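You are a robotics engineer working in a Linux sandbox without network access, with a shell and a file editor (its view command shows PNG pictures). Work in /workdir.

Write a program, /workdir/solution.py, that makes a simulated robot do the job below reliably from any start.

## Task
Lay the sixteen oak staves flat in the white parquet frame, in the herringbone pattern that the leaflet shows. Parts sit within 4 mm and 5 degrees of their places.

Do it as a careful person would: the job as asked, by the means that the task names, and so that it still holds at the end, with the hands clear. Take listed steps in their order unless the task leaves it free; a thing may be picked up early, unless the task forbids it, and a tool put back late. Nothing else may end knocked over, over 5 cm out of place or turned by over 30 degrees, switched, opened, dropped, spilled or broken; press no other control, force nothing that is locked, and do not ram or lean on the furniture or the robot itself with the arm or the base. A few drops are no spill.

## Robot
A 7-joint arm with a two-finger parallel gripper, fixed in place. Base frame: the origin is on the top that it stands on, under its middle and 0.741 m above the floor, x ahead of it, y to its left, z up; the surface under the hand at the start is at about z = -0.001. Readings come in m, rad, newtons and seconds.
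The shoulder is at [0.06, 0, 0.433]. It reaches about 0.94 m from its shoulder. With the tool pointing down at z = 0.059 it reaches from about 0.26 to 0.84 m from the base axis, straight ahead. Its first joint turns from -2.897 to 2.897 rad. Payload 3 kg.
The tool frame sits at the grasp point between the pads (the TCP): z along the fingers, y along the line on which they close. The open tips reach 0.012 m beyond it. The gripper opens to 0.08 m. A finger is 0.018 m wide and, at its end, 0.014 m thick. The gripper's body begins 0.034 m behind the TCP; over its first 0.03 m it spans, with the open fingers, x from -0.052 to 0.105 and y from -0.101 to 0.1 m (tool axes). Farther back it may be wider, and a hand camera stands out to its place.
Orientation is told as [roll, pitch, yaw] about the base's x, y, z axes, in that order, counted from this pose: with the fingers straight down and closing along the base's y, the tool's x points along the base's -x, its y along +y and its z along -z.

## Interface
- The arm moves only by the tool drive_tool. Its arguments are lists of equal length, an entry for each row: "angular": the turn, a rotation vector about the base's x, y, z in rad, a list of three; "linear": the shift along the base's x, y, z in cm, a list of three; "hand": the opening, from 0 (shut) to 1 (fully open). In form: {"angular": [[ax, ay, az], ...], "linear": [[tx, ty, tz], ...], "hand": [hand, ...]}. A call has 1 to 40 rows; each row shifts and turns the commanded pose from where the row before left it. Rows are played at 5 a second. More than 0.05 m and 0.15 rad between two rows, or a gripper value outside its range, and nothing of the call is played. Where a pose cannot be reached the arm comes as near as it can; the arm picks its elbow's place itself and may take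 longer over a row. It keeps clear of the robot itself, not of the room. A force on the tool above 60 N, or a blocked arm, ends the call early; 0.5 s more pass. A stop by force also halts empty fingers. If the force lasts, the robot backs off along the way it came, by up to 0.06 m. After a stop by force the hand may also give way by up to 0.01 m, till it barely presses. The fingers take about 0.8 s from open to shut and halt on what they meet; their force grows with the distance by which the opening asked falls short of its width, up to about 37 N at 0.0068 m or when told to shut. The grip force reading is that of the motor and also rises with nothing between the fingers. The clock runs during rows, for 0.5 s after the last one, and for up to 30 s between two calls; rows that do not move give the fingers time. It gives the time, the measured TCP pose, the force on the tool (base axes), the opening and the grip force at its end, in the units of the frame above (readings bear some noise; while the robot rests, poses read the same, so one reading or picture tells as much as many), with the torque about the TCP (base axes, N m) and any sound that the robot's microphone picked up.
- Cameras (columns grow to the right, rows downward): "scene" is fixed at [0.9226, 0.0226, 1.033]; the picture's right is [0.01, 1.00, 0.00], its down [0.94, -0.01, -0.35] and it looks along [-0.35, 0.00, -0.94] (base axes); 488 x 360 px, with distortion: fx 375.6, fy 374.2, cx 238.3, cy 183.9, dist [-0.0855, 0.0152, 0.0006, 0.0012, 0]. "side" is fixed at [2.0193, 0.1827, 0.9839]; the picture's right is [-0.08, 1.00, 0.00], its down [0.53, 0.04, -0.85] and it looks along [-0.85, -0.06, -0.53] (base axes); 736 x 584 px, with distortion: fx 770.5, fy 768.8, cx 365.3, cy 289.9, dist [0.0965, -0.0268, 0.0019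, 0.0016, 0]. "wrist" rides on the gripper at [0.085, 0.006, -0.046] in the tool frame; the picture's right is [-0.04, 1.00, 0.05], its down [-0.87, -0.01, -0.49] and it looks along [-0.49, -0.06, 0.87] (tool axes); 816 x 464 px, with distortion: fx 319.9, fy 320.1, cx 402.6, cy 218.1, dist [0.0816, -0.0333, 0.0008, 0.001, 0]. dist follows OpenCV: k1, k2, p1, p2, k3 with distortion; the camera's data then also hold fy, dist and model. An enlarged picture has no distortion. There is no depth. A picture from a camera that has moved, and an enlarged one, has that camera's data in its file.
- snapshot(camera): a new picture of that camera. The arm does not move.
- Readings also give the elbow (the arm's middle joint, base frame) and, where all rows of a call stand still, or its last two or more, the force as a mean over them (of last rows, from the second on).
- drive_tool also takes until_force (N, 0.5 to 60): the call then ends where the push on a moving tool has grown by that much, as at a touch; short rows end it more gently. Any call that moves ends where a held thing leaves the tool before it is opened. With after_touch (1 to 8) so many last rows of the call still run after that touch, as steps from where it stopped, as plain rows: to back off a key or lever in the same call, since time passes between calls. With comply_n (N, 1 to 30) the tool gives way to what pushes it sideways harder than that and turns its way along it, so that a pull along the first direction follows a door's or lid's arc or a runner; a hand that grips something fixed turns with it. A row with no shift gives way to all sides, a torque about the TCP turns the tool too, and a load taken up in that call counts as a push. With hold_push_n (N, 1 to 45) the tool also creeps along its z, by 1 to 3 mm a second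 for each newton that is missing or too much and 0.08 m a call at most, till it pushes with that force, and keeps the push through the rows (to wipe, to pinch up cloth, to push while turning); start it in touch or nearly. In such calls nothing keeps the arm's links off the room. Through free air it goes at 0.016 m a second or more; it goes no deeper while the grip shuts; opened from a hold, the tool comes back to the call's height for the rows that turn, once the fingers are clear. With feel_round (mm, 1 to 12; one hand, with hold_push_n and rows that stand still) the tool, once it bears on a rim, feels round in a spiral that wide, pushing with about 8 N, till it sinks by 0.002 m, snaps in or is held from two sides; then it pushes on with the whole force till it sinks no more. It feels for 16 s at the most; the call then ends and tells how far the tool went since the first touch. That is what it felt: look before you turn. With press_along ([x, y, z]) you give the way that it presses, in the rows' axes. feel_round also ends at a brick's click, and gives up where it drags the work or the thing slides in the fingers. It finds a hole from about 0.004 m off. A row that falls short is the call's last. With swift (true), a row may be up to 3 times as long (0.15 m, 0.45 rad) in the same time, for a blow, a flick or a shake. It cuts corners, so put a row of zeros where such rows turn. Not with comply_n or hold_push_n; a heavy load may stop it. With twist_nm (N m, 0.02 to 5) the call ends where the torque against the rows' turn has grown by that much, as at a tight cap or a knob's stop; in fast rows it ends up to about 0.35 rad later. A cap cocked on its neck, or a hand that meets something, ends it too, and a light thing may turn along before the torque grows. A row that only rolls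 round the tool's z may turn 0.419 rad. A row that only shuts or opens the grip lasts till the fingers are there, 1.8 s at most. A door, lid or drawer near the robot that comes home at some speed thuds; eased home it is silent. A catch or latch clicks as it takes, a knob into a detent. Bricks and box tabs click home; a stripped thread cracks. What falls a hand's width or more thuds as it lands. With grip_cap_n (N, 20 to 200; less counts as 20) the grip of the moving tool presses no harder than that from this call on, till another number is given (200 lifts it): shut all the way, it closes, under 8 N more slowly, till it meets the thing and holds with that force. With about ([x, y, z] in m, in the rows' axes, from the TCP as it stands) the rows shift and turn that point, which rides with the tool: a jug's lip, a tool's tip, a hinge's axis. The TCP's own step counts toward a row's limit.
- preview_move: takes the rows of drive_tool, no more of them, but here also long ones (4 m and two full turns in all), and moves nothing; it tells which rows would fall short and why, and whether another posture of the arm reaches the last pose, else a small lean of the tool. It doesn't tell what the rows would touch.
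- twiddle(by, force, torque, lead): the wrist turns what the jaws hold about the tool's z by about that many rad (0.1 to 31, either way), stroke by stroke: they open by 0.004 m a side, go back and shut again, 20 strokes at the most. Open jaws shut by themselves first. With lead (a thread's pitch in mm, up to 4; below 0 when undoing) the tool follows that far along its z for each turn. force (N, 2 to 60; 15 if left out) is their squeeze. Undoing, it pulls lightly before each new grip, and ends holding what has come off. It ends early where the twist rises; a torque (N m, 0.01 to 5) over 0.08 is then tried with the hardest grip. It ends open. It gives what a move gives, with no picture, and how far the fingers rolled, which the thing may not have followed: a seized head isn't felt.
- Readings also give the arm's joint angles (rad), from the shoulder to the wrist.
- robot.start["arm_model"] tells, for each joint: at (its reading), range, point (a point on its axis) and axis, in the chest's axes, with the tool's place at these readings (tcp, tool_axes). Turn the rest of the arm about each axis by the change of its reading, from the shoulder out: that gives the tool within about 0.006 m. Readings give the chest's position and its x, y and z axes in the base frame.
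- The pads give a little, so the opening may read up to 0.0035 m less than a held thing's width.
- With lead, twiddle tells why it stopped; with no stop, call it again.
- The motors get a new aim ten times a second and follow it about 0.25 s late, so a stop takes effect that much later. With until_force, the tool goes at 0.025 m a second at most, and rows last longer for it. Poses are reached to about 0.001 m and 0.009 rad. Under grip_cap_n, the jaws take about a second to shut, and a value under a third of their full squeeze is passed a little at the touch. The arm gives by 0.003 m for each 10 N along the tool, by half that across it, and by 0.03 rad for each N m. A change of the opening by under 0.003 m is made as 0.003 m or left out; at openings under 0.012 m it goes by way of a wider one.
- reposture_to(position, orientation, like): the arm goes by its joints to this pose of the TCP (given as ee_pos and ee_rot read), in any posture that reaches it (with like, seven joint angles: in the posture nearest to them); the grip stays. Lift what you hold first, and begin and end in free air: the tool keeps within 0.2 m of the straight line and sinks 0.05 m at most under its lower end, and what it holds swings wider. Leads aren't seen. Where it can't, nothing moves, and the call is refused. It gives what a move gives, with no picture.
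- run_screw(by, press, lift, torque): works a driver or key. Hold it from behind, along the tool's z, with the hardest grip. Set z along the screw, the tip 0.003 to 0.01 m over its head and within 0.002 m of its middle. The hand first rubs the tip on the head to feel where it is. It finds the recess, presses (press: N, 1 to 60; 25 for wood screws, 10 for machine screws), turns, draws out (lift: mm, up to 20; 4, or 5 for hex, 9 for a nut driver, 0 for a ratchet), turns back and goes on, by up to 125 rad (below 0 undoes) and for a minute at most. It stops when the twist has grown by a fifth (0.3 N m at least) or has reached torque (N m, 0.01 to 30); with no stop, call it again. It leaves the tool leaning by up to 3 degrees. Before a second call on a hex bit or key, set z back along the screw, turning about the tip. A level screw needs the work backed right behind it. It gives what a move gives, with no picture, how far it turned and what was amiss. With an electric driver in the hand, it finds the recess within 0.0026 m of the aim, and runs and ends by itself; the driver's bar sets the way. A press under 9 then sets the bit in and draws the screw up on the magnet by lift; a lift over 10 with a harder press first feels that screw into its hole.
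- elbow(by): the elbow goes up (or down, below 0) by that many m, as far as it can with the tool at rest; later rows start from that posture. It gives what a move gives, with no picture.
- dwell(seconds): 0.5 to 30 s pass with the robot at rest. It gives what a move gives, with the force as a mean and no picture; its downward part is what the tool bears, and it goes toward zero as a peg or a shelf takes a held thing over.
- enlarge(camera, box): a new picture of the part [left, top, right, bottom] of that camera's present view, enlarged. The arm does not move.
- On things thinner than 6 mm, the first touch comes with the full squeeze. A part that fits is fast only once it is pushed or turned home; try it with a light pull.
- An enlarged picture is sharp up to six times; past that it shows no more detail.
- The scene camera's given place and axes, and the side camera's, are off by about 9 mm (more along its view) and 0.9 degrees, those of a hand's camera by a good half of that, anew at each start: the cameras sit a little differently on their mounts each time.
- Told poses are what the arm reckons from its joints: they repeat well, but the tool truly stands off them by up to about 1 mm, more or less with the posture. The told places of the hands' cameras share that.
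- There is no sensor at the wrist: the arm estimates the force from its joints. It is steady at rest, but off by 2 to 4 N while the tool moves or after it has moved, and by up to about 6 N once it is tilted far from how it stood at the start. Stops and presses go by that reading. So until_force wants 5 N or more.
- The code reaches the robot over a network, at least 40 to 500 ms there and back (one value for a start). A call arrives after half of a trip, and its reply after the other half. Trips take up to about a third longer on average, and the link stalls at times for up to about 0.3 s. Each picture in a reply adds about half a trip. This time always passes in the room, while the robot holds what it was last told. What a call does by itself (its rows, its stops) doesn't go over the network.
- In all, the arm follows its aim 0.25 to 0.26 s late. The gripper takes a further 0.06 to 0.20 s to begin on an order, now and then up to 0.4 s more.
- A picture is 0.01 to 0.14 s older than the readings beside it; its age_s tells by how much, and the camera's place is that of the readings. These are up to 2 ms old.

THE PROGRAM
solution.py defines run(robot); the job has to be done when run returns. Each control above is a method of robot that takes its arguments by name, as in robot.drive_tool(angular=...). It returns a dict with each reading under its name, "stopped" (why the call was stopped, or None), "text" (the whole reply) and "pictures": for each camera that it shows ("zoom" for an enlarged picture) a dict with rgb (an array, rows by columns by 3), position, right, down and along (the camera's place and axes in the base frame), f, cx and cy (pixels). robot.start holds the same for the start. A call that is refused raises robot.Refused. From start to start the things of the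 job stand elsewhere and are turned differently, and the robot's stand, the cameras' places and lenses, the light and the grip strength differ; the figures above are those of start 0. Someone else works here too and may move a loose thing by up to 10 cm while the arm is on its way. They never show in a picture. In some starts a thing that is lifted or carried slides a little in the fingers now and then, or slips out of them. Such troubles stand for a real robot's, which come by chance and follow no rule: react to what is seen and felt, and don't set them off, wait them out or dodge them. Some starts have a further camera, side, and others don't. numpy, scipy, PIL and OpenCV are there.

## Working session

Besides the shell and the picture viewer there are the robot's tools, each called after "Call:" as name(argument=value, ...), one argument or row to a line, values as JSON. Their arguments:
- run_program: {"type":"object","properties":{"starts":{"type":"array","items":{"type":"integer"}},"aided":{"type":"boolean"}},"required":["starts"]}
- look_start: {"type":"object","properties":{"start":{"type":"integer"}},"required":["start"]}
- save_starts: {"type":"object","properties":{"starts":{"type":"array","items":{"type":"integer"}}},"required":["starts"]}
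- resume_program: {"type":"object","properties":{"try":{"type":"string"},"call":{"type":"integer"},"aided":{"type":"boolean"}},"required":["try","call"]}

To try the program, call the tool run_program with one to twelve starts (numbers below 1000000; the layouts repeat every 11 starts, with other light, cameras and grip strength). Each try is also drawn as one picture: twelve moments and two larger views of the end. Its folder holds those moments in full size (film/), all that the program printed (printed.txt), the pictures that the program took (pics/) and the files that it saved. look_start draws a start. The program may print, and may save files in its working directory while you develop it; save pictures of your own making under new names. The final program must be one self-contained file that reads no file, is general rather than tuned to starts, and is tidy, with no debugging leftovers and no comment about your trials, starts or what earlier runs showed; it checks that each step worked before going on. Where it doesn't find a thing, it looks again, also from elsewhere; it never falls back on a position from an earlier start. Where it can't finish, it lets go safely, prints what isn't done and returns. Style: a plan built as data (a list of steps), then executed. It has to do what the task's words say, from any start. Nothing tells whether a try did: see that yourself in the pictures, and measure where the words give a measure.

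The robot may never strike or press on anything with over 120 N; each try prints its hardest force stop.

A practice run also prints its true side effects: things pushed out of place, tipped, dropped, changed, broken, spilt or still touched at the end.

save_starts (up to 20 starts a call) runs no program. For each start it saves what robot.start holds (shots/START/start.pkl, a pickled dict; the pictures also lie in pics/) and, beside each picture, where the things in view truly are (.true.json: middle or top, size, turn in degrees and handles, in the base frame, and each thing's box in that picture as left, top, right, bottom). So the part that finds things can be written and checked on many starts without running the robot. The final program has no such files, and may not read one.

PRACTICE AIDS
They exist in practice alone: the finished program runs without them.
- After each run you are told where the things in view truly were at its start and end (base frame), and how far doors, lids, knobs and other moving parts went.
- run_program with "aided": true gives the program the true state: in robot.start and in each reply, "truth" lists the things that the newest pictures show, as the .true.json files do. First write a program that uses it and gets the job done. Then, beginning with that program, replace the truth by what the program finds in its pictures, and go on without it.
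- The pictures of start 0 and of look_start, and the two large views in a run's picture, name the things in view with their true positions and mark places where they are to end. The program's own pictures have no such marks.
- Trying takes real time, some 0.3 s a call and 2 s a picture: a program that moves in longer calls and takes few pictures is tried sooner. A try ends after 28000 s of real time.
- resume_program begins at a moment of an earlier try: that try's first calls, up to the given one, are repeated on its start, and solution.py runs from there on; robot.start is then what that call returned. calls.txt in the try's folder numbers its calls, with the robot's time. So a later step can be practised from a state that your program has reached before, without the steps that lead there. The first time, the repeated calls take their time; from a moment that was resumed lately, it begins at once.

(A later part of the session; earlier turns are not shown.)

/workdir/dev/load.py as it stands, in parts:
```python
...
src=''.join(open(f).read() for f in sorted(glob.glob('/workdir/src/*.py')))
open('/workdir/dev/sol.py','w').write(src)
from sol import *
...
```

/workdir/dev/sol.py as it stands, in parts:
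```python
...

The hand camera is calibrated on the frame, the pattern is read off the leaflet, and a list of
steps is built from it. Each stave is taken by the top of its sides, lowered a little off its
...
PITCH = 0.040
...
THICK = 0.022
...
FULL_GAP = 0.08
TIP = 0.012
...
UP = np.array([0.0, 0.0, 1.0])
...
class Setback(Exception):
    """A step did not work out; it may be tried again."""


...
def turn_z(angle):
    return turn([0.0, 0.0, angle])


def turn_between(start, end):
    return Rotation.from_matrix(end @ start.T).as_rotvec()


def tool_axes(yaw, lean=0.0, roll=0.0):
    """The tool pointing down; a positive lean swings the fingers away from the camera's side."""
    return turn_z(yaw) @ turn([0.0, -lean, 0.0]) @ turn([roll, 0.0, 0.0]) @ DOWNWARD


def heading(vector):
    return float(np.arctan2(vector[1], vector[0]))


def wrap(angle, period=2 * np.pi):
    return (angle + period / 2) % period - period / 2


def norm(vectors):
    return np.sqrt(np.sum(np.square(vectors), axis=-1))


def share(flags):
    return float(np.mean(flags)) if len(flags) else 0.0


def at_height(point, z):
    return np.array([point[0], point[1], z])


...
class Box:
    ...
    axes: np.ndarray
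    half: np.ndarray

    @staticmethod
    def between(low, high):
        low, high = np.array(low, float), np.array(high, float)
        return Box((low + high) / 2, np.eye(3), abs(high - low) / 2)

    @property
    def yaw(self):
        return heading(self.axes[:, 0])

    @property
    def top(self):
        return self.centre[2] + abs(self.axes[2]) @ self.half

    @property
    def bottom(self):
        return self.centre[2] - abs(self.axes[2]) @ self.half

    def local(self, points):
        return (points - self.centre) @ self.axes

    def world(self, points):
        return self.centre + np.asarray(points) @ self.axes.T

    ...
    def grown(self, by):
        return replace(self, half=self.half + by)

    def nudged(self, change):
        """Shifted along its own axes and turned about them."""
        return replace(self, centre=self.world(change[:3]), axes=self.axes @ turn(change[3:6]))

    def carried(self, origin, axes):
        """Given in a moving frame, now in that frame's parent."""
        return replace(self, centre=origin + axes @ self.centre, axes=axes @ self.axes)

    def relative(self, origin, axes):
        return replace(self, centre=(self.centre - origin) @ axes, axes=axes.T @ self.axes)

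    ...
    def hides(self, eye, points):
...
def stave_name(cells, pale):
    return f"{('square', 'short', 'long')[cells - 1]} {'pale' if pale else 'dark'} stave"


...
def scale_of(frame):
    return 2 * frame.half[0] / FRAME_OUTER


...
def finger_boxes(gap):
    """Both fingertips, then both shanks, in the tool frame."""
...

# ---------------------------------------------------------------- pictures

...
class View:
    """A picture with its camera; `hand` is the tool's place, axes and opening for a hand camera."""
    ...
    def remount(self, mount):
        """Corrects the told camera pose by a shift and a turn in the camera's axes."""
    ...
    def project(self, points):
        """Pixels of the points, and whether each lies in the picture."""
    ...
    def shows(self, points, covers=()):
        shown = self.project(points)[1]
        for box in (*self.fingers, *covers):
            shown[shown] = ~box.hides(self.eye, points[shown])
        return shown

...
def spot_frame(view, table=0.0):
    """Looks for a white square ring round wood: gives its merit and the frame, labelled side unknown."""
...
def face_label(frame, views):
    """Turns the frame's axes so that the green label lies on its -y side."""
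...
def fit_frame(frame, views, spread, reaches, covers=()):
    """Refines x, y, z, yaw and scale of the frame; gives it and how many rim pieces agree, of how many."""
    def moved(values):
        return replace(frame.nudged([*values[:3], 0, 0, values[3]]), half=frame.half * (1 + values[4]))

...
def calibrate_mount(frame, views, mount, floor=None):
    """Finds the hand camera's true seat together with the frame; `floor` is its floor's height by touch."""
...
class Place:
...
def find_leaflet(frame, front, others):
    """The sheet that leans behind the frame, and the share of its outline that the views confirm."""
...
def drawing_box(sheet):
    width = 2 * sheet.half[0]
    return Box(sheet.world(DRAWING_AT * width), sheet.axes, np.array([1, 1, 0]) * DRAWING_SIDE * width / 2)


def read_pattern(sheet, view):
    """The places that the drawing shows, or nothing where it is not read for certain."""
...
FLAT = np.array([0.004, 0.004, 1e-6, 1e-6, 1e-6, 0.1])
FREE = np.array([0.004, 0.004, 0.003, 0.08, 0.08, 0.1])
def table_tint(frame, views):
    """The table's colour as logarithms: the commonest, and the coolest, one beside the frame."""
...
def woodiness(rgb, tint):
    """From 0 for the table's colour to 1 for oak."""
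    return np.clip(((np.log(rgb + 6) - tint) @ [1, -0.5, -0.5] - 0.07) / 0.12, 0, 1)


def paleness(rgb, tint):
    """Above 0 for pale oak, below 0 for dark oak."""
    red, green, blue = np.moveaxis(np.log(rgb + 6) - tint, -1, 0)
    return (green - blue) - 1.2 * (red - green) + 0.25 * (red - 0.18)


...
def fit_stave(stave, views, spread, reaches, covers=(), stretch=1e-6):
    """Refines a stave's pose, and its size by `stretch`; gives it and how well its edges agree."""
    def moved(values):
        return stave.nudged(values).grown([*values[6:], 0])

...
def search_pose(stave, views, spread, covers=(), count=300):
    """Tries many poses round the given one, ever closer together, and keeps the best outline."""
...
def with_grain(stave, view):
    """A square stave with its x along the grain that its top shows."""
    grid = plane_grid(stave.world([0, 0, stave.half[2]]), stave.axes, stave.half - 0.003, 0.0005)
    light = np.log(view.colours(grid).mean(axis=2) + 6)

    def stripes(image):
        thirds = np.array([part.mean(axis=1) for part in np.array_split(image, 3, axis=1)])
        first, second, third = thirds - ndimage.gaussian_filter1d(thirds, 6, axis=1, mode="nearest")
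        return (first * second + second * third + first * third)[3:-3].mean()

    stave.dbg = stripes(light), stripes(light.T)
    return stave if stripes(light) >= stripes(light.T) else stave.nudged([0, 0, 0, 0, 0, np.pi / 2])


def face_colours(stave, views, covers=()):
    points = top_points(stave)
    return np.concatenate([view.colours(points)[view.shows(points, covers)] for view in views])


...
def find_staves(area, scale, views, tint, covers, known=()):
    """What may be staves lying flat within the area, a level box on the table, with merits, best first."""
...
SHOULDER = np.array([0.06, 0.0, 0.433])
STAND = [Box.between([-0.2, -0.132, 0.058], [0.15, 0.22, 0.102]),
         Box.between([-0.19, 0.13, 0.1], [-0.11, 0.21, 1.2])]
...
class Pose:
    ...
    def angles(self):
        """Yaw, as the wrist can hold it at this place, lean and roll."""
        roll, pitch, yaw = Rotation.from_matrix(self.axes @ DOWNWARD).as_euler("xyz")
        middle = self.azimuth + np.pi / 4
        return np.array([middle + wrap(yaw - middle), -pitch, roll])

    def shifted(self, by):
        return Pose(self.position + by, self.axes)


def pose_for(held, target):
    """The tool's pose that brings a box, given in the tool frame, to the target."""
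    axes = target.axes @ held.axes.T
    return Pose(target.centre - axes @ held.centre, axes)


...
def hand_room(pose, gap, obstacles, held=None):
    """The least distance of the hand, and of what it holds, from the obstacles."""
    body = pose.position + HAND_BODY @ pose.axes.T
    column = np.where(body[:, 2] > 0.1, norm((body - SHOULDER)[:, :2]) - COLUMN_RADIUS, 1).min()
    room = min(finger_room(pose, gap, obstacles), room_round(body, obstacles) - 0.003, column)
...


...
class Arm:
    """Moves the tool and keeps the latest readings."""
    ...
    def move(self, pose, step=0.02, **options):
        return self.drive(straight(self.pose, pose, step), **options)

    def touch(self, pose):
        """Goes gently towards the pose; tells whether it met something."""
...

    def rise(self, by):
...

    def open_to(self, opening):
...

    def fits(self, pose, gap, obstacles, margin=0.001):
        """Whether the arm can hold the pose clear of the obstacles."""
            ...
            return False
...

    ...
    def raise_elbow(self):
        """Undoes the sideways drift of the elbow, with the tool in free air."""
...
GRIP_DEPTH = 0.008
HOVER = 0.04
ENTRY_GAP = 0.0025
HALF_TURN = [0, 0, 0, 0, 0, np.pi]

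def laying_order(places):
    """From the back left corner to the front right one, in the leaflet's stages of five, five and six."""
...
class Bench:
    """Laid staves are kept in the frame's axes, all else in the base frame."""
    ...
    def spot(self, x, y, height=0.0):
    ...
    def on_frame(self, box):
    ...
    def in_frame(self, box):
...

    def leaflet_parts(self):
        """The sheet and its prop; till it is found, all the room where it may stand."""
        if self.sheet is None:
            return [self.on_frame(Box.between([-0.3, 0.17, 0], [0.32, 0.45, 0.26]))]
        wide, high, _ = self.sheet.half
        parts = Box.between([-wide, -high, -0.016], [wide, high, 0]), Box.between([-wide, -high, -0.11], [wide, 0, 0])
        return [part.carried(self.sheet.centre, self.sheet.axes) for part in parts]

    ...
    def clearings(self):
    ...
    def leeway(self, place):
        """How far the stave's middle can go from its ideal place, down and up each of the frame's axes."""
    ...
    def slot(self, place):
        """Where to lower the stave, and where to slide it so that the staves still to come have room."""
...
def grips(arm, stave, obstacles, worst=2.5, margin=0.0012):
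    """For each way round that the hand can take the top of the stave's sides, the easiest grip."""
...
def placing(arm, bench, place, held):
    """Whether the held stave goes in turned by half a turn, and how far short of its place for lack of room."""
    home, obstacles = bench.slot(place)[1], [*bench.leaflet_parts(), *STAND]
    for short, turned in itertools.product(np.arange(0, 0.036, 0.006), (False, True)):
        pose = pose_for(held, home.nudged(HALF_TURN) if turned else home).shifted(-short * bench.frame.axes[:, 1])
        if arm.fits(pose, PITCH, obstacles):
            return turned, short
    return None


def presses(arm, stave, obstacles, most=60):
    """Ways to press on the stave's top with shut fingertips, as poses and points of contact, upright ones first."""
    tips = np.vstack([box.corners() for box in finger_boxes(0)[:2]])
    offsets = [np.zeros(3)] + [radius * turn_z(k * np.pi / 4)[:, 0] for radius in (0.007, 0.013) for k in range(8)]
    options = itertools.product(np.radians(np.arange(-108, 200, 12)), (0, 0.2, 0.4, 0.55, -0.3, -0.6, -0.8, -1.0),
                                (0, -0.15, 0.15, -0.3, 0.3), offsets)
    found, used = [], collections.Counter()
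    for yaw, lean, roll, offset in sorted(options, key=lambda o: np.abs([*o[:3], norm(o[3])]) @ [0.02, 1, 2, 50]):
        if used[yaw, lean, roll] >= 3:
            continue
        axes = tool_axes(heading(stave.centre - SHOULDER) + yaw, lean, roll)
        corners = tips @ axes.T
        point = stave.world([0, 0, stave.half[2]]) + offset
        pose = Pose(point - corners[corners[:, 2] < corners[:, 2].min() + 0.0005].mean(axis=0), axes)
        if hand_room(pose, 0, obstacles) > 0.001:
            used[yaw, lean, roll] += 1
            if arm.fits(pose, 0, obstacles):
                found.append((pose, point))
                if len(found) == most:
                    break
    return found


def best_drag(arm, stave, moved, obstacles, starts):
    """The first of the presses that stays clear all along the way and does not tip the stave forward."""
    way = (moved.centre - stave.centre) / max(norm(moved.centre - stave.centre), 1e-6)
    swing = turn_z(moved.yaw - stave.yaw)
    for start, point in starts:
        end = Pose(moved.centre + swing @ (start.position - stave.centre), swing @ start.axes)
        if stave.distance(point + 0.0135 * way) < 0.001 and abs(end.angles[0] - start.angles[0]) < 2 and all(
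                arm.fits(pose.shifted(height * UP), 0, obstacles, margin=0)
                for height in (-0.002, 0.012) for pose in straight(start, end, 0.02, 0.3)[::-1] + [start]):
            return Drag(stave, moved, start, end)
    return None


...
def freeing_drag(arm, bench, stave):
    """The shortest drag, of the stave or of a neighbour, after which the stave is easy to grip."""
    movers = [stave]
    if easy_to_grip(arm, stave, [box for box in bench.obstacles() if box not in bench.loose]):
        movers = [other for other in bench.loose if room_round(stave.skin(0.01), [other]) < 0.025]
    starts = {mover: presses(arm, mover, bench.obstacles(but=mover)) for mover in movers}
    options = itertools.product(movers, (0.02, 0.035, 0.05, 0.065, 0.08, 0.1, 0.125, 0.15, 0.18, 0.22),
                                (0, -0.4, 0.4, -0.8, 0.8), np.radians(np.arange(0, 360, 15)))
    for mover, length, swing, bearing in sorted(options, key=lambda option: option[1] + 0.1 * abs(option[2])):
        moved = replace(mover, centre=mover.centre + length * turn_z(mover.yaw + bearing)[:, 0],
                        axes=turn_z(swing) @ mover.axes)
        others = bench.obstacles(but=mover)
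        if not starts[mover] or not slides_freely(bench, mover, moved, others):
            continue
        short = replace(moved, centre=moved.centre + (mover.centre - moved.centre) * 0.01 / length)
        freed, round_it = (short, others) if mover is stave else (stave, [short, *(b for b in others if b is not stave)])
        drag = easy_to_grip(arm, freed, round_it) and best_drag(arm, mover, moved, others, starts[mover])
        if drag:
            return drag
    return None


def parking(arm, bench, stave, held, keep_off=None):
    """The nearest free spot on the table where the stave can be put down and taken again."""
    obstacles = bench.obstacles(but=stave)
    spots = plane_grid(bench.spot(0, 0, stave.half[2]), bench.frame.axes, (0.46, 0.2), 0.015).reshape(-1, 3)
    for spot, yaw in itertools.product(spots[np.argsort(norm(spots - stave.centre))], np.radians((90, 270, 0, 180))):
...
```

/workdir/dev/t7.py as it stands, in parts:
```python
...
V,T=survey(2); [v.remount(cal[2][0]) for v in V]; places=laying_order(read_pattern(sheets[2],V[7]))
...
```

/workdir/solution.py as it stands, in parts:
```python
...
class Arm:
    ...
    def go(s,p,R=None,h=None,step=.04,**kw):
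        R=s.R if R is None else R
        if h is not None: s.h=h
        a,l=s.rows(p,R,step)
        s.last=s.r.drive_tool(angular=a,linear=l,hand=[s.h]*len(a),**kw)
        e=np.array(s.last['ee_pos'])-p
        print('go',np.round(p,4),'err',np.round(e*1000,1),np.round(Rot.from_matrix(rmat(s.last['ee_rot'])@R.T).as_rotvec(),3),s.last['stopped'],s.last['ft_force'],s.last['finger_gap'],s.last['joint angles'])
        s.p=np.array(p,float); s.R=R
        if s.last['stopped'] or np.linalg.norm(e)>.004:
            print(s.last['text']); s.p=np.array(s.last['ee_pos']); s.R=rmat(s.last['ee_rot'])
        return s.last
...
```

```bash
cd /workdir && python3 - <<'EOF'
p='/workdir/src/f_bench.py'; s=open(p).read()
a=s.index("def presses"); b=s.index("def best_drag")
s=s[:a]+'''def presses(arm, stave, obstacles):
    """Ways to press on the stave's top with shut fingertips, as poses and points of contact, best first."""
    tips = np.vstack([box.corners() for box in finger_boxes(0)[:2]])
    span = np.array([np.pi, 1.1, 0.8, 0.012, 0.012])

    def press(values):
        axes = tool_axes(heading(stave.centre - SHOULDER) + values[0], *values[1:3])
        corners = tips @ axes.T
        point = stave.world([*values[3:] / max(1, norm(values[3:]) / span[3]), stave.half[2]])
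        return Pose(point - corners[corners[:, 2] < corners[:, 2].min() + 0.001].mean(axis=0), axes), point

    def merit(values):
        room = hand_room(press(values)[0], 0, obstacles)
        return min(room, 0.01) - np.clip(room, 0, 0.01) * (abs(values) @ [0.005, 0.25, 0.35, 6, 6])

    upright = [np.array([yaw, 0, 0, 0, 0]) for yaw in np.radians(sorted(range(-105, 200, 15), key=abs))]
    easy = [press(values) for values in upright if arm.fits(press(values)[0], 0, obstacles, margin=0)]
    if len(easy) >= 6:
        return easy
    chance = np.random.default_rng(0)
    kept, tries = [], [*upright, *chance.uniform(-span, span, (4000, 5))]
    for shrink in (0.15, 0.1, 0.07, 0.05, 0.03, 0.02, 0.01, 0.01):
        ranked, kept = sorted(kept + [(merit(values), values) for values in tries], key=lambda item: -item[0]), []
        for worth, values in ranked:
            if len(kept) < 30 and sum(norm((values - other)[:3]) < 0.3 for _, other in kept) < 2 \\
                    and arm.fits(press(values)[0], 0, obstacles, margin=-1):
                kept.append((worth, values))
        tries = [values + chance.normal(size=5) * shrink * [1, 1, 1, 0.04, 0.04] for _, values in kept * 30]
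    return [press(values) for worth, values in kept if worth > 0]


'''+s[b:]
s=s.replace('''                arm.fits(pose.shifted(height * UP), 0, obstacles, margin=0)
                for height in (-0.002, 0.012) for pose''','''                arm.fits(pose.shifted(height * UP), 0, obstacles, margin=-0.002)
                for height in (0, SKIM) for pose''')
s=s.replace("HOVER = 0.04\n","HOVER = 0.04\nSKIM = 0.008\n")
s=s.replace('''    """The shortest drag, of the stave or of a neighbour, after which the stave is easy to grip."""''',
'''    """The shortest drag, of the stave or a neighbour, that makes it easy to grip; else one into the open."""
    def openness(box):
        return min(part.distance(box.centre + 0.07 * UP) for part in (*STAND, *bench.leaflet_parts())) \\
            + 0.3 * min(0.15, bench.sheet.distance(box.centre))

    stopgaps = []''')
s=s.replace('''        if drag:
            return drag
    return None


def parking''','''        if drag:
            return drag
        if mover is stave and openness(stave) < min(0.1, openness(moved) - 0.012) and not swing:
            stopgaps.append(moved)
    drags = (best_drag(arm, stave, moved, bench.obstacles(but=stave), starts[stave]) for moved in stopgaps)
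    return next(filter(None, drags), None)


def parking''')
open(p,'w').write(s)
p='/workdir/src/d_staves.py'; s=open(p).read()
s=s.replace("    stave.dbg = stripes(light), stripes(light.T)\n","    log('grain', stave.name, stripes(light) * 1e4, stripes(light.T) * 1e4) #D\n")
open(p,'w').write(s)
p='/workdir/src/a_geometry.py'; s=open(p).read()
s=s.replace('''    @property
    def name(self):
        return stave_name(self.cells, self.pale)
''','''    @property
    def kind(self):
        return stave_name(self.cells, self.pale)
''')
open(p,'w').write(s)
p='/workdir/src/c_leaflet.py'; s=open(p).read()
s=s.replace('''    @property
    def name(self):
        return f"{stave_name(self.cells, self.pale)} at column {self.column + 1}, row {self.row + 1}"
''','''    @property
    def kind(self):
        return stave_name(self.cells, self.pale)

    @property
    def name(self):
        return f"{self.kind} at column {self.column + 1}, row {self.row + 1}"
''')
open(p,'w').write(s)
EOF
sed -i 's/stave\.name/stave.kind/' src/d_staves.py; sed -i 's/f\.name/f.kind/g' dev/t5.py
cat > src/g_eyes.py <<'EOF'
# ---------------------------------------------------------------- looking

FRAME_MERIT = 0.33
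STAVE_MERIT = 0.62
# Views in the frame's axes: the point looked at (x, y, height), the tool's yaw and lean, the distance.
LEAFLET_VIEW = (0.0, 0.22, 0.1, np.pi / 2, 0.35, 0.33)
SURVEY_VIEWS = [(-0.28, 0.03, 0.0, -np.pi / 2, -0.55, 0.42), (0.0, 0.0, 0.0, -np.pi / 2, -0.3, 0.28),
                (0.26, 0.05, 0.0, -np.pi / 2, -0.3, 0.42), (0.28, 0.03, 0.0, 0.0, -0.1, 0.42),
                (0.0, 0.0, 0.0, 0.0, -0.1, 0.28), (-0.24, 0.06, 0.0, 2.3, -0.1, 0.42),
                (0.0, 0.0, 0.0, np.pi / 2, 0.0, 0.28)]


class Eyes:
    """Brings the hand camera to where it is needed and keeps the bench up to date."""

    def __init__(self, robot, arm, bench):
        self.robot, self.arm, self.bench = robot, arm, bench
        camera = View(robot.start["pictures"]["wrist"])
        self.camera = Box(camera.eye, camera.axes, np.zeros(3)).relative(*arm.pose)
        self.mount = None
        self.survey = []

    def view_of(self, picture):
        dump(self, picture) #D
        return View(picture, (*self.arm.pose, self.arm.gap), self.mount)

    def snap(self):
        return self.view_of(self.robot.snapshot(camera="wrist")["pictures"]["wrist"])

    def zoom(self, view, box):
        """An enlarged picture of the box, from where the view was just taken."""
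        pixels = view.project(box.corners())[0]
        low = np.clip(pixels.min(axis=0) - 8, 0, view.size - 40)
        high = np.clip(pixels.max(axis=0) + 8, low + 38, view.size - 1)
        reply = self.robot.enlarge(camera="wrist", box=[int(value) for value in (*low, *high)])
        return self.view_of(reply["pictures"]["zoom"])

    def look(self, point, yaw, lean, distance):
        """A picture of the point from that side, or None where the arm cannot take one."""
        axes, bench = tool_axes(yaw, lean), self.bench
        eye = point - distance * axes @ self.camera.axes[:, 2]
        pose = Pose(eye - axes @ self.camera.centre, axes)
        if not self.arm.fits(pose, self.arm.gap, bench.obstacles(), margin=0.01):
            return None
        try:
            self.arm.travel(pose, bench.obstacles(), bench.clearings())
        except Setback as setback:
            log('look failed', point, yaw, setback) #D
            return None
        self.arm.raise_elbow()
        return self.snap()

    def look_from(self, x, y, height, yaw, lean, distance):
        return self.look(self.bench.spot(x, y, height), self.bench.frame.yaw + yaw, lean, distance)

    def look_round(self, point, distance=0.3, count=2):
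        """Pictures of the point from different sides."""
        views, yaws, ahead = [], [], heading(point - SHOULDER)
        for more, lean, yaw in itertools.product((0, 0.12), (-0.25, 0, -0.5, -0.8), (0, 1.6, -1.4, 2.8)):
            eye = point - (distance + more) * tool_axes(ahead + yaw, lean) @ self.camera.axes[:, 2]
            hidden = any(box.grown(0.015).hides(eye, point) for box in (*STAND, self.bench.sheet))
            if len(views) < count and yaw not in yaws and not hidden:
                view = self.look(point, ahead + yaw, lean, distance + more)
                if view:
                    views.append(view)
                    yaws.append(yaw)
        if not views:
            raise Setback("the hand camera cannot be brought to look there")
        return views

    def find_frame(self, hints, table=0.0):
        """Looks at the hinted points, then all round, till the frame is seen; gives it and the view."""
        sweep = [at_height(SHOULDER + 0.45 * turn_z(angle)[:, 0], table) for angle in (0, 0.6, -0.6, 1.2, -1.2)]
        for point in (*hints, *sweep):
            view = self.look(point, heading(point - SHOULDER), -0.35, 0.5)
            merit, frame = spot_frame(view, table) if view else (0, None)
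            if merit > FRAME_MERIT:
                frame, agreeing, seen = fit_frame(frame, [view], [0.01, 0.01, 1e-6, 0.05, 0.03], (0.008, 0.004, 0.003))
                if agreeing > 0.5 * seen:
                    return face_label(frame, [view]), view
        raise Setback("the frame is not to be seen")

    def calibrate(self, floor=None):
        mount = np.zeros(6) if self.mount is None else self.mount
        mount, frame, agreement = calibrate_mount(self.bench.frame, self.survey, mount, floor)
        log('calibrate', len(self.survey), mount * 1000, frame.centre, frame.yaw, scale_of(frame), agreement) #D
        if agreement < 0.7:
            raise Setback("the views of the frame do not agree")
        self.mount, self.bench.frame = mount, frame
        for view in self.survey:
            view.remount(mount)

    def track_frame(self, views, covers=()):
        """Follows small shifts of the frame; tells whether it still lies where it was."""
        covers = [box.grown(0.002) for box in (*self.bench.staves(), self.bench.sheet, *STAND, *covers)]
        frame, agreeing, seen = fit_frame(self.bench.frame, views, [0.001, 0.001, 0.0001, 0.005, 1e-6],
                                          (0.005, 0.002, 0.001), covers)
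        log(' frame', self.bench.frame.local(frame.centre) * 1000, np.degrees(frame.yaw - self.bench.frame.yaw), agreeing, seen) #D
        if agreeing >= max(4, 0.4 * seen):
            self.bench.frame = replace(frame, centre=at_height(frame.centre, self.bench.frame.centre[2]))
        return seen < 8 or agreeing >= 0.4 * seen

    def refind_frame(self):
        old = self.bench.frame
        frame, view = self.find_frame([old.centre], old.bottom)
        self.bench.frame = replace(old, centre=at_height(frame.centre, old.centre[2]), axes=frame.axes)
        self.track_frame([view, *self.look_round(frame.centre)])

    def recognise(self, stave, views, spread, covers):
        """The stave as the views show it near its expected pose, or None."""
        found = search_pose(stave, views, spread, covers)
        found, agreement = fit_stave(found, views, spread, (0.0015, 0.001), covers)
        colours = face_colours(found, views, covers)
        log(' see', stave.kind, found.relative(stave.centre, stave.axes).centre * 1000, np.degrees(turn_between(np.eye(3), stave.axes.T @ found.axes)), agreement, len(colours) and np.median(paleness(colours, self.bench.tint)), share(woodiness(colours, self.bench.tint))) #D
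        if agreement < 0.5 or share(woodiness(colours, self.bench.tint)) < 0.3:
            return None
        contrary = np.median(paleness(colours, self.bench.tint)) * (-1 if stave.pale else 1)
        return found if contrary < 0.15 else None

    def stock(self, area, views):
        """Finds anew the staves that lie flat within the area; what else is found there is clutter."""
        bench = self.bench
        inside = [stave for stave in bench.loose if stave.top < bench.frame.bottom + 1.15 * THICK
                  and area.grown([-0.05, -0.05, 0.1]).distance(stave.centre) < 0
                  and any(view.shows(stave.corners(), [*STAND, bench.sheet]).all() for view in views)]
        bench.loose = [stave for stave in bench.loose if stave not in inside]
        missing = bench.missing()
        for merit, stave in find_staves(area, bench.scale, views, bench.tint, [bench.frame, bench.sheet, *STAND],
                                        [*bench.loose, *bench.clutter]):
            if merit < 0.8: log('  stock', stave.kind, stave.centre, merit) #D
            if merit > STAVE_MERIT and missing[stave.kind] > 0:
                missing[stave.kind] -= 1
                bench.loose.append(stave)
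            elif merit > 0.4 and bench.outline is None:
                bench.clutter.append(Box(stave.centre, stave.axes, stave.half + [0.012, 0.004, 0.008]))


EOF
cat > src/h_job.py <<'EOF'
# ---------------------------------------------------------------- the job

ATTEMPTS = 8
TOLERANCE = 0.0032


class Job:
    """The actions that the plan's steps name. Each raises Setback where it did not work."""

    def __init__(self, robot):
        self.robot, self.arm, self.bench = robot, Arm(robot), Bench()
        self.eyes = Eyes(robot, self.arm, self.bench)
        self.held = None
        self.awkward = []
        JOBS.append(self) #D

    def travel(self, pose):
        self.arm.travel(pose, self.bench.obstacles(), self.bench.clearings(), self.held)

    # -- getting to know the bench

    def survey(self):
        """Finds frame and leaflet, feels the height of the frame's floor and calibrates the hand camera."""
        arm, bench, eyes = self.arm, self.bench, self.eyes
        bench.frame = bench.sheet = None
        arm.open_to(FULL_GAP)
        spotted = sorted((spot_frame(View(picture)) for picture in self.robot.start["pictures"].values()),
                         key=lambda item: -item[0])
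        bench.frame, overview = eyes.find_frame([frame.centre for merit, frame in spotted if merit > FRAME_MERIT])
        others = [overview, *filter(None, (eyes.look_from(*view) for view in SURVEY_VIEWS))]
        front = eyes.look_from(*LEAFLET_VIEW)
        if front is None:
            raise Setback("the leaflet cannot be looked at")
        eyes.survey = [front, *others]
        eyes.calibrate()
        for yaw, (x, y) in ((np.pi / 2, (0.0, -0.03)), (0, (-0.03, 0.0))):
            self.travel(Pose(bench.spot(x, y, 0.08), tool_axes(bench.frame.yaw + yaw)))
            eyes.survey.append(eyes.snap())
        arm.open_to(0)
        arm.rise(-0.04)
        touched = arm.touch(arm.pose.shifted(-0.03 * UP))
        floor = arm.pose.position[2] - TIP
        arm.rise(0.06)
        if not touched:
            raise Setback("the frame's floor was not felt")
        eyes.calibrate(floor)
        sheet, agreement = find_leaflet(bench.frame, front, others)
        log('leaflet', bench.frame.local(sheet.centre), agreement) #D
        if agreement < 0.45:
            raise Setback("the leaflet is not to be seen")
        bench.sheet, bench.tint = sheet, table_tint(bench.frame, others)

    def read_leaflet(self):
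        bench, drawing = self.bench, drawing_box(self.bench.sheet)
        self.arm.open_to(FULL_GAP)
        for aside, lean, distance in itertools.product((0, -0.4, 0.4), (0.35, 0.1), (0.24, 0.32)):
            view = self.eyes.look(drawing.centre, bench.sheet.yaw + np.pi / 2 + aside, lean, distance)
            places = view and (read_pattern(bench.sheet, view)
                               or read_pattern(bench.sheet, self.eyes.zoom(view, drawing.grown(0.015))))
            if places:
                bench.places = laying_order(places)
                log('pattern', hash(tuple(places)) % 1000) #D
                return
        raise Setback("the leaflet's drawing cannot be read")

    def find_all_staves(self):
        """Finds the staves in the survey's pictures, then in new ones from other places while any are missing."""
        bench, eyes = self.bench, self.eyes
        if eyes.survey:
            eyes.stock(Box(bench.spot(-0.05, 0.05), bench.frame.axes, np.array([0.6, 0.36, 0])), eyes.survey)
            eyes.survey = []
        for x, y in ((-0.3, 0), (0.3, 0), (-0.22, 0.2), (0.32, 0.22), (0, -0.25), (-0.5, 0), (0.45, 0)):
            if bench.missing():
                bench.clutter = [box for box in bench.clutter if bench.outline is not None
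                                 or norm(box.centre - bench.spot(x, y)) > 0.18]
                with contextlib.suppress(Setback):
                    self.look_again(bench.spot(x, y), 0.38)
        if bench.missing():
            raise Setback(f"not found: {', '.join(bench.missing())}")
        if bench.outline is None:
            corners = np.vstack([box.corners() for box in (bench.frame, *bench.loose)])
            bench.outline = cv2.convexHull(corners[:, :2].astype(np.float32))
            self.awkward = [stave.centre for stave in bench.loose
                            if not any(grips(self.arm, stave, bench.obstacles(but=stave)))]

    def look_again(self, point, distance=0.3):
        self.arm.open_to(FULL_GAP)
        views = self.eyes.look_round(point, distance)
        if not self.eyes.track_frame(views):
            self.eyes.refind_frame()
        area = Box(at_height(point, self.bench.frame.bottom), self.bench.frame.axes, np.array([0.22, 0.22, 0]))
        self.eyes.stock(area, views)

    def sight(self, stave, spread=FLAT):
        """Takes a picture from where the hand is and gives the loose stave as it lies now."""
        bench, view = self.bench, self.eyes.snap()
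        seen = self.eyes.recognise(stave, [view], spread if stave.tilt < 0.03 else FREE, bench.covers(but=stave))
        if seen is None:
            raise Setback(f"the {stave.kind} is not where it was", stave.centre)
        if seen.cells == 1 and self.arm.gap > PITCH:
            seen = with_grain(seen, view)
        bench.loose[bench.loose.index(stave)] = seen
        return seen

    # -- taking a stave

    def best_grip(self, staves, place):
        """The best grip on one of the staves; those beside awkward ones go first, to make room."""
        bench, now, rated = self.bench, self.arm.pose, []
        for stave in staves:
            for grip in grips(self.arm, stave, bench.obstacles(but=stave)):
                way = placing(self.arm, bench, place, stave.relative(*grip.pose)) if place else (False, 0)
                if way:
                    yaw = bench.frame.yaw if place is None or place.across else bench.frame.yaw + np.pi / 2
                    swing = abs(grip.pose.angles[0] - (now.angles[0] if len(staves) == 1 and norm(now.position - stave.centre) < 0.09 else yaw))
                    apart = min([0.2, *(norm(point - stave.centre) for point in self.awkward)])
                    in_the_way = bench.frame.grown([0, 0, 1]).distance(stave.corners()).min() < 0
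                    rated.append((grip.cost + 50 * way[1] + 0.1 * swing + 4 * apart - 10 * in_the_way, grip))
        return min(rated, key=lambda item: item[0], default=(0, None))[1]

    def pick(self, grip, place):
        """Looks at the stave from just above, grips it and lifts it."""
        arm, bench = self.arm, self.bench
        for _ in range(3):
            arm.open_to(grip.opening)
            self.travel(grip.pose.shifted(HOVER * UP))
            stave = self.sight(grip.stave)
            grip = self.best_grip([stave], place)
            if grip is None:
                raise Setback(f"there is no room to grip the {stave.kind}")
            if norm(turn_between(arm.pose.axes, grip.pose.axes)) < 0.3:
                break
        stave = grip.stave
        arm.open_to(grip.opening)
        self.travel(grip.pose.shifted(0.02 * UP))
        if arm.touch(grip.pose):
            arm.rise(HOVER)
            raise Setback("a finger met something beside the stave", stave.centre)
        arm.open_to(2 * stave.half[1] - 0.008)
        log(' grip', stave.kind, stave.centre, grip.cost, (arm.gap - 2 * stave.half[1]) * 1000, (arm.pose.position - grip.pose.position) * 1000) #D
        if abs(arm.gap - 2 * stave.half[1] + 0.001) > 0.003:
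            arm.open_to(grip.opening)
            arm.rise(HOVER)
            raise Setback(f"the fingers did not close on the {stave.kind}", stave.centre)
        bench.loose.remove(stave)
        self.held = stave.relative(*grip.pose)
        arm.rise(max(0.03, bench.frame.top + 0.022 - stave.bottom))
        self.check_grip()

    def check_grip(self):
        if self.arm.gap < 2 * self.held.half[1] - 0.0045:
            raise Setback(f"the {self.held.kind} slipped out of the fingers")

    def drag(self, drag):
        """Skims in over the stave's way, presses on its top and draws it along."""
        arm = self.arm
        arm.open_to(0)
        self.travel(drag.end.shifted(SKIM * UP))
        if arm.touch(drag.start.shifted(SKIM * UP)) or norm(arm.pose.position - drag.start.position) > SKIM + 0.003:
            log(' skim', arm.reading['text'][:300]) #D
            arm.move(drag.end.shifted(SKIM * UP))
            raise Setback("the hand did not get over the stave", drag.stave.centre)
        touched = arm.touch(drag.start.shifted(-0.008 * UP))
        sunk = arm.pose.position[2] - drag.start.position[2]
        if touched:
            arm.move(drag.end.shifted((sunk - 0.0015) * UP), 0.008)
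        log(' drag', drag.stave.kind, drag.stave.centre, drag.moved.centre - drag.stave.centre, drag.start.angles, touched, sunk * 1000, arm.reading['ft_force'], arm.reading['stopped']) #D
        arm.rise(SKIM - sunk)
        arm.move(drag.end.shifted(SKIM * UP))
        if not touched:
            raise Setback("the stave was not felt under the fingertips", drag.stave.centre)

    def make_room(self, staves):
        """Drags one of the staves, or a neighbour, to where it can be gripped, or takes a neighbour away."""
        arm, bench = self.arm, self.bench
        staves = sorted(staves, key=lambda stave: -bench.sheet.distance(stave.centre))
        drag = next(filter(None, (freeing_drag(arm, bench, stave) for stave in staves)), None)
        if drag:
            arm.open_to(FULL_GAP)
            views = self.eyes.look_round(drag.stave.centre, 0.24, count=1)
            seen = self.eyes.recognise(drag.stave, views, FLAT, bench.covers(but=drag.stave))
            if seen is None:
                raise Setback(f"the {drag.stave.kind} is not where it was", drag.stave.centre)
            self.drag(drag)
            bench.loose[bench.loose.index(drag.stave)] = drag.moved
            self.eyes.stock(Box(at_height(drag.moved.centre, bench.frame.bottom), bench.frame.axes, np.array([0.16, 0.16, 0])), self.eyes.look_round(drag.moved.centre, 0.26, count=1))
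            return
        for neighbour in sorted(bench.loose, key=lambda other: other.distance(staves[0].centre)):
            grip = neighbour.distance(staves[0].centre) < 0.15 and self.best_grip([neighbour], None)
            if grip:
                self.pick(grip, None)
                self.put_aside(keep_off=staves[0].centre)
                return
        raise Setback(f"no {staves[0].kind} can be reached", staves[0].centre)

    def take(self, place):
        for _ in range(6):
            if self.bench.missing():
                self.find_all_staves()
            staves = [stave for stave in self.bench.loose if stave.kind == place.kind]
            grip = self.best_grip(staves, place)
            if grip:
                self.pick(grip, place)
                return
            self.make_room(staves)
        raise Setback(f"no {place.kind} came free")

    # -- putting it down

    def let_go(self):
        """Opens the fingers a little and lifts them off; gives the stave as it was held."""
        stave, self.held = self.held.carried(*self.arm.pose), None
        self.arm.open_to(self.arm.gap + 0.008)
        self.arm.rise(0.03)
        return stave

    def put_aside(self, keep_off=None):
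        parked = parking(self.arm, self.bench, self.held.carried(*self.arm.pose), self.held, keep_off)
        if parked is None:
            raise Setback("there is no free spot on the table")
        log(' park', parked.centre) #D
        pose = pose_for(self.held, parked)
        self.travel(pose.shifted(0.035 * UP))
        self.check_grip()
        self.arm.touch(pose.shifted(-0.004 * UP))
        self.let_go()
        self.bench.loose.append(parked)

    def aims(self, place):
        """The tool's poses for lowering the held stave into the frame and for having it home."""
        way = placing(self.arm, self.bench, place, self.held)
        if way is None:
            raise Setback("there is no room for the hand over the place")
        turned, short = way
        return [pose_for(self.held, target.nudged(HALF_TURN) if turned else target)
                .shifted(-short * self.bench.frame.axes[:, 1]) for target in self.bench.slot(place)]

    def measure_held(self):
        """Finds the held stave and the frame in one picture."""
        self.check_grip()
        view, pose = self.eyes.snap(), self.arm.pose
        slides = abs(self.held.axes.T) @ np.array([[0.005, 0.0003, 0.003], [0.01, 0.08, 0.01]]).T
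        seen = self.eyes.recognise(self.held.carried(*pose), [view], slides.T.ravel(), ())
        if seen is None:
            raise Setback(f"the {self.held.kind} does not sit in the fingers as expected")
        self.held = seen.relative(*pose)
        if not self.eyes.track_frame([view], [seen]):
            raise Setback("the frame is not where it was", self.bench.frame.centre)

    def insert(self, place):
        """Lowers the held stave into its slot, slides it home and lets go."""
        arm, bench = self.arm, self.bench
        above = (THICK * bench.scale + 0.004) * UP
        self.travel(self.aims(place)[0].shifted(above + 0.008 * UP))
        for nudge in ((0, 0), (0, 0), (1, -1), (-1, 1), (1, 1), (-1, -1)):
            self.measure_held()
            entry, home = self.aims(place)
            entry = entry.shifted(bench.frame.axes[:, :2] @ nudge * 0.0008)
            arm.move(entry.shifted(above))
            arm.touch(entry.shifted(-0.002 * UP))
            self.check_grip()
            height = arm.pose.position[2] - entry.position[2]
            depth = self.held.carried(*entry).top - min(box.carried(*entry).bottom for box in finger_boxes(arm.gap))
            log(' insert', bench.leeway(place).ravel() * 1000, 'h', height * 1000, depth * 1000, 'err', (arm.pose.position - entry.position) @ bench.frame.axes[:, :2] * 1000, np.degrees(turn_between(entry.axes, arm.pose.axes)), arm.reading['ft_force']) #D
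            if height < depth + 0.0018:
                break
            arm.move(entry.shifted(above + 0.008 * UP))
        else:
            raise Setback(f"the {place.kind} does not go into its slot")
        arm.move(entry.shifted((height + 0.001) * UP))
        arm.move(home.shifted((height + 0.001) * UP), 0.0015)
        log(' home', (arm.pose.position - home.position) @ bench.frame.axes[:, :2] * 1000, arm.reading['ft_force'] @ bench.frame.axes) #D
        stave, ideal = bench.in_frame(self.let_go()), bench.ideal(place)
        bench.laid[place] = replace(ideal, centre=at_height(stave.centre, ideal.centre[2]))

    def inspect(self, place):
        """Looks at the laid stave and feels whether it lies on the frame's floor."""
        arm, bench = self.arm, self.bench
        view = self.eyes.snap()
        self.eyes.track_frame([view])
        stave = bench.on_frame(bench.laid[place])
        seen = self.eyes.recognise(stave, [view], FLAT / 4, bench.covers(but=place))
        if seen:
            bench.laid[place] = bench.in_frame(seen)
        arm.open_to(0)
        top = Pose(at_height(stave.centre, stave.top + TIP), tool_axes(arm.pose.angles[0]))
        arm.move(top.shifted(0.025 * UP))
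        arm.touch(top.shifted(-0.004 * UP))
        proud = arm.pose.position[2] - top.position[2]
        arm.rise(0.03)
        log(' laid', (bench.laid[place].centre - bench.ideal(place).centre)[:2] * 1000, np.degrees(wrap(bench.laid[place].yaw, np.pi / 2)), 'proud', proud * 1000) #D
        if abs(proud) > 0.002:
            raise Setback(f"the {place.kind} does not lie flat")

    def tuck(self, place):
        """Draws a laid stave home where it lies short of it."""
        bench = self.bench
        for _ in range(3):
            stave, home = bench.on_frame(bench.laid[place]), bench.slot(place)[1]
            if abs(home.corners() - stave.corners()).max() < 0.003:
                return
            obstacles = [*bench.leaflet_parts(), *STAND, *(box.grown(-0.002) for box in (bench.frame, *bench.staves(but=place)))]
            drag = best_drag(self.arm, stave, home, obstacles, presses(self.arm, stave, obstacles))
            if drag is None:
                break
            self.drag(drag)
            bench.laid[place] = bench.in_frame(home)
            self.arm.rise(0.02)
            self.arm.open_to(0.05)
            self.inspect(place)
        raise Setback(f"the {place.kind} does not come home")

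    def lay(self, place):
        if place not in self.bench.laid:
            self.take(place)
            self.insert(place)
            self.inspect(place)
        self.tuck(place)
        self.arm.raise_elbow()

    def withdraw(self):
        self.arm.open_to(FULL_GAP)
        self.eyes.look_round(self.bench.frame.centre, 0.32)

    def recover(self, setback):
        if self.held is not None:
            if self.arm.gap < 2 * self.held.half[1] - 0.0045:
                self.held, setback.point = None, self.arm.pose.position
                self.arm.rise(0.03)
            else:
                self.put_aside()
        if setback.point is not None:
            self.look_again(at_height(setback.point, self.bench.frame.top))


@dataclass
class Step:
    name: str
    action: object
    arguments: tuple = ()


PREPARATION = [Step("survey the bench", Job.survey), Step("read the leaflet", Job.read_leaflet),
               Step("find the staves", Job.find_all_staves)]


def build_plan(places):
    return [*(Step(f"lay the {place.name}", Job.lay, (place,)) for place in places), Step("withdraw", Job.withdraw)]


def execute(job, steps):
    """Carries the steps out in their order; gives those that are left undone."""
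    for index, step in enumerate(steps):
        setback = None
        log('STEP', step.name, job.arm.reading['time'], round(time.process_time())) #D
        for _ in range(ATTEMPTS):
            try:
                if setback:
                    job.recover(setback)
                step.action(job, *step.arguments)
                break
            except Setback as trouble:
                setback = trouble
                log('SETBACK', trouble, job.arm.reading['time'], len(SNAPS), job.arm.reading['stopped']) #D
        else:
            print(f"Cannot {step.name}: {setback}.")
            return steps[index:]
    return []


def run(robot):
    job = Job(robot)
    undone = execute(job, PREPARATION) or execute(job, build_plan(job.bench.places))
    print(len(undone))
EOF
python3 - <<'EOF'
p='/workdir/src/a_geometry.py'; s=open(p).read()
s=s.replace('''    """A step did not work out; it may be tried again."""
''','''    """A step did not work out; it may be tried again, after a new look at `point` if one is given."""

    def __init__(self, reason, point=None):
        super().__init__(reason)
        self.point = point
''')
open(p,'w').write(s)
p='/workdir/src/f_bench.py'; s=open(p).read()
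s=s.replace('''    def leaflet_parts(self):''','''    def missing(self):
        """How many staves of each kind the pattern needs beyond those that are known."""
        return (collections.Counter(place.kind for place in self.places)
                - collections.Counter(stave.kind for stave in self.staves()))

    def leaflet_parts(self):''')
s=s.replace('''    for short, turned in itertools.product(np.arange(0, 0.036, 0.006), (False, True)):
''','''    backwards = bool(abs(wrap(pose_for(held, home).angles[0] - bench.frame.yaw - np.pi / 4)) > np.pi / 2)
    for short, turned in itertools.product(np.arange(0, 0.036, 0.006), (backwards, not backwards)):
''')
open(p,'w').write(s)
EOF
cat > dev/suffix.py <<'EOF'


import pickle, time, traceback, copy
JOBS, SNAPS, OUT = [], [], []
def _f(a):
    if isinstance(a, (np.ndarray, list)):
        a = np.array(a, float); return '[' + ' '.join(f'{x:.3f}' if abs(a).max() < .9 else f'{x:.1f}' for x in a.ravel()) + ']'
    return f'{a:.3g}' if isinstance(a, (float, np.floating)) else str(a)
def log(*a):
    line = ' '.join(map(_f, a))
    if OUT: OUT[0].write(line + '\n'); OUT[0].flush()
    else: print(line)
def dump(eyes, picture):
    SNAPS.append(dict(pic={k: v for k, v in picture.items() if k != 'rgb'}, hand=(*eyes.arm.pose, eyes.arm.gap), mount=eyes.mount, q=eyes.arm.joints,
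                      state=_plain((eyes.bench, JOBS[0].held))))
    log('  pic', len(SNAPS) - 1)
def _plain(x):
    if isinstance(x, (list, tuple)): return [_plain(i) for i in x]
    if isinstance(x, dict): return ('dict', [(_plain(k), _plain(v)) for k, v in x.items()])
    if hasattr(x, '__dataclass_fields__'): return (type(x).__name__, [(k, _plain(getattr(x, k))) for k in x.__dataclass_fields__])
    return x
_run = run
def run(robot):
    OUT.append(open('out.txt', 'w'))
    try: _run(robot)
    except Exception: log(traceback.format_exc()); print('CRASH')
    end = robot.snapshot(camera='wrist').get('truth')
    log('END', JOBS[0].arm.reading['time'], round(time.process_time()))
    pickle.dump(dict(snaps=SNAPS, end=end, start={k: v for k, v in robot.start.items() if k != 'pictures'}, state=_plain((JOBS[0].bench, JOBS[0].held))), open('log.pkl', 'wb'))
EOF
cat > dev/build.py <<'EOF'
import glob,sys
src=''.join(open(f).read() for f in sorted(glob.glob('/workdir/src/*.py')))
if 'final' in sys.argv: src=''.join(l for l in src.splitlines(True) if not l.rstrip().endswith('#D'))
else: src+=open('/workdir/dev/suffix.py').read()
compile(src,'s','exec'); open('/workdir/solution.py','w').write(src); print(len(src.splitlines()),'lines')
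EOF
sed -i "s#^open('/workdir/dev/sol.py','w').write(src)#src+=open('/workdir/dev/suffix.py').read()\nif open('/workdir/dev/sol.py').read()!=src: open('/workdir/dev/sol.py','w').write(src)#" dev/load.py
python3 dev/build.py; cd dev;  export OMP_NUM_THREADS=1; python3 -c "import load"; timeout 500 python3 t7.py 1 > /tmp/o1 2>&1 & timeout 500 python3 t7.py 5 > /tmp/o2 2>&1; wait; cat /tmp/o1 /tmp/o2
```

```text
1834 lines
1: 0.1 0.1 0.1 0.1 0.1 0.1 [1 [ 0.17 -0.05] True [0.01 0.02] sw0.0 [-0.4 -1.  -0. ] 12s] 0.1 [2 [ 0.22 -0.14] True [ 0.04 -0.03] sw0.0 [ 2.6  0.  -0. ] 9s] 0.1 0.1 0.2 0.2 [1 [0.17 0.14] True [ 0.16 -0.15] sw0.0 [-0.1 -0.9  0.5] 14s] 0.1 [3 [0.82 0.34] True [-0.08 -0.02] sw0.0 [ 0.5  0.5 -0. ] 10s] 
5: 0.1S6 0.1 0.2 0.1 0.1 0.1 0.1 [1 [ 0.19 -0.  ] True [ 0.02 -0.06] sw0.0 [-2.9 -0.1 -0.7] 14s] 0.4 0.1 0.1 0.1 0.1 [1 [ 0.06 -0.15] True [ 0.01 -0.12] sw0.0 [-1.6 -0.9 -0. ] 8s] 0.1 [3 [ 0.77 -0.35] True [-0.02  0.04] sw0.0 [-0.5  0.2  0. ] 7s] 
```

Call:
run_program(
  starts=[8],
  aided=true,
)

```text
start 8: the program ran to its end; ended at 101 s after 40 calls; force stops 0; side effects: none; picture: runs/009_start8/film.png
truly, at the start (base frame, m): parquet frame middle [0.417, -0.249, 0.006], turned -2.0 degrees; short pale stave middle [0.157, -0.253, 0.005], turned 87.0 degrees; square pale stave middle [0.627, -0.134, 0.005], turned 96.0 degrees; long dark stave middle [0.233, -0.177, 0.005], turned 83.0 degrees; long dark stave middle [0.648, -0.426, 0.005], turned 85.0 degrees; long dark stave middle [0.025, -0.369, 0.005], turned -97.0 degrees; short dark stave middle [0.128, -0.359, 0.005], turned -101.0 degrees; square dark stave middle [0.227, -0.286, 0.005], turned 68.0 degrees; square pale stave middle [0.115, -0.155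, 0.005], turned 96.0 degrees; short pale stave middle [0.04, -0.25, 0.005], turned 90.0 degrees; long pale stave middle [0.21, -0.389, 0.005], turned 79.0 degrees; long pale stave middle [0.679, -0.281, 0.005], turned -113.0 degrees; long pale stave middle [0.737, -0.417, 0.005], turned -63.0 degrees; long pale stave middle [0.591, -0.435, 0.005], turned 86.0 degrees; square dark stave middle [0.712, -0.158, 0.005], turned 63.0 degrees; short dark stave middle [0.766, -0.293, 0.005], turned 73.0 degrees
truly, at the end (base frame, m): parquet frame middle [0.417, -0.249, 0.006], turned -2.0 degrees; short pale stave middle [0.157, -0.253, 0.005], turned 87.0 degrees; square pale stave middle [0.627, -0.134, 0.005], turned 96.0 degrees; long dark stave middle [0.233, -0.177, 0.005], turned 83.0 degrees; long dark stave middle [0.648, -0.426, 0.005], turned 85.0 degrees; long dark stave middle [0.025, -0.369, 0.005], turned -97.0 degrees; short dark stave middle [0.128, -0.359, 0.005], turned -101.0 degrees; square dark stave middle [0.227, -0.286, 0.005], turned 68.0 degrees; square pale stave middle [0.115, -0.155, 0.005], turned 96.0 degrees; short pale stave middle [0.04, -0.25, 0.005], turned 90.0 degrees; long pale stave middle [0.21, -0.389, 0.005], turned 79.0 degrees; long pale stave middle [0.679, -0.281, 0.005], turned -113.0 degrees; long pale stave middle [0.737, -0.417, 0.005], turned -63.0 degrees; long pale stave middle [0.591, -0.435, 0.005], turned 86.0 degrees; square dark stave middle [0.712, -0.158, 0.005], turned 63.0 degrees; short dark stave middle [0.766, -0.293, 0.005], turned 73.0 degrees
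Cannot lay the short pale stave at column 1, row 6: there is no free way for the arm.
17
```

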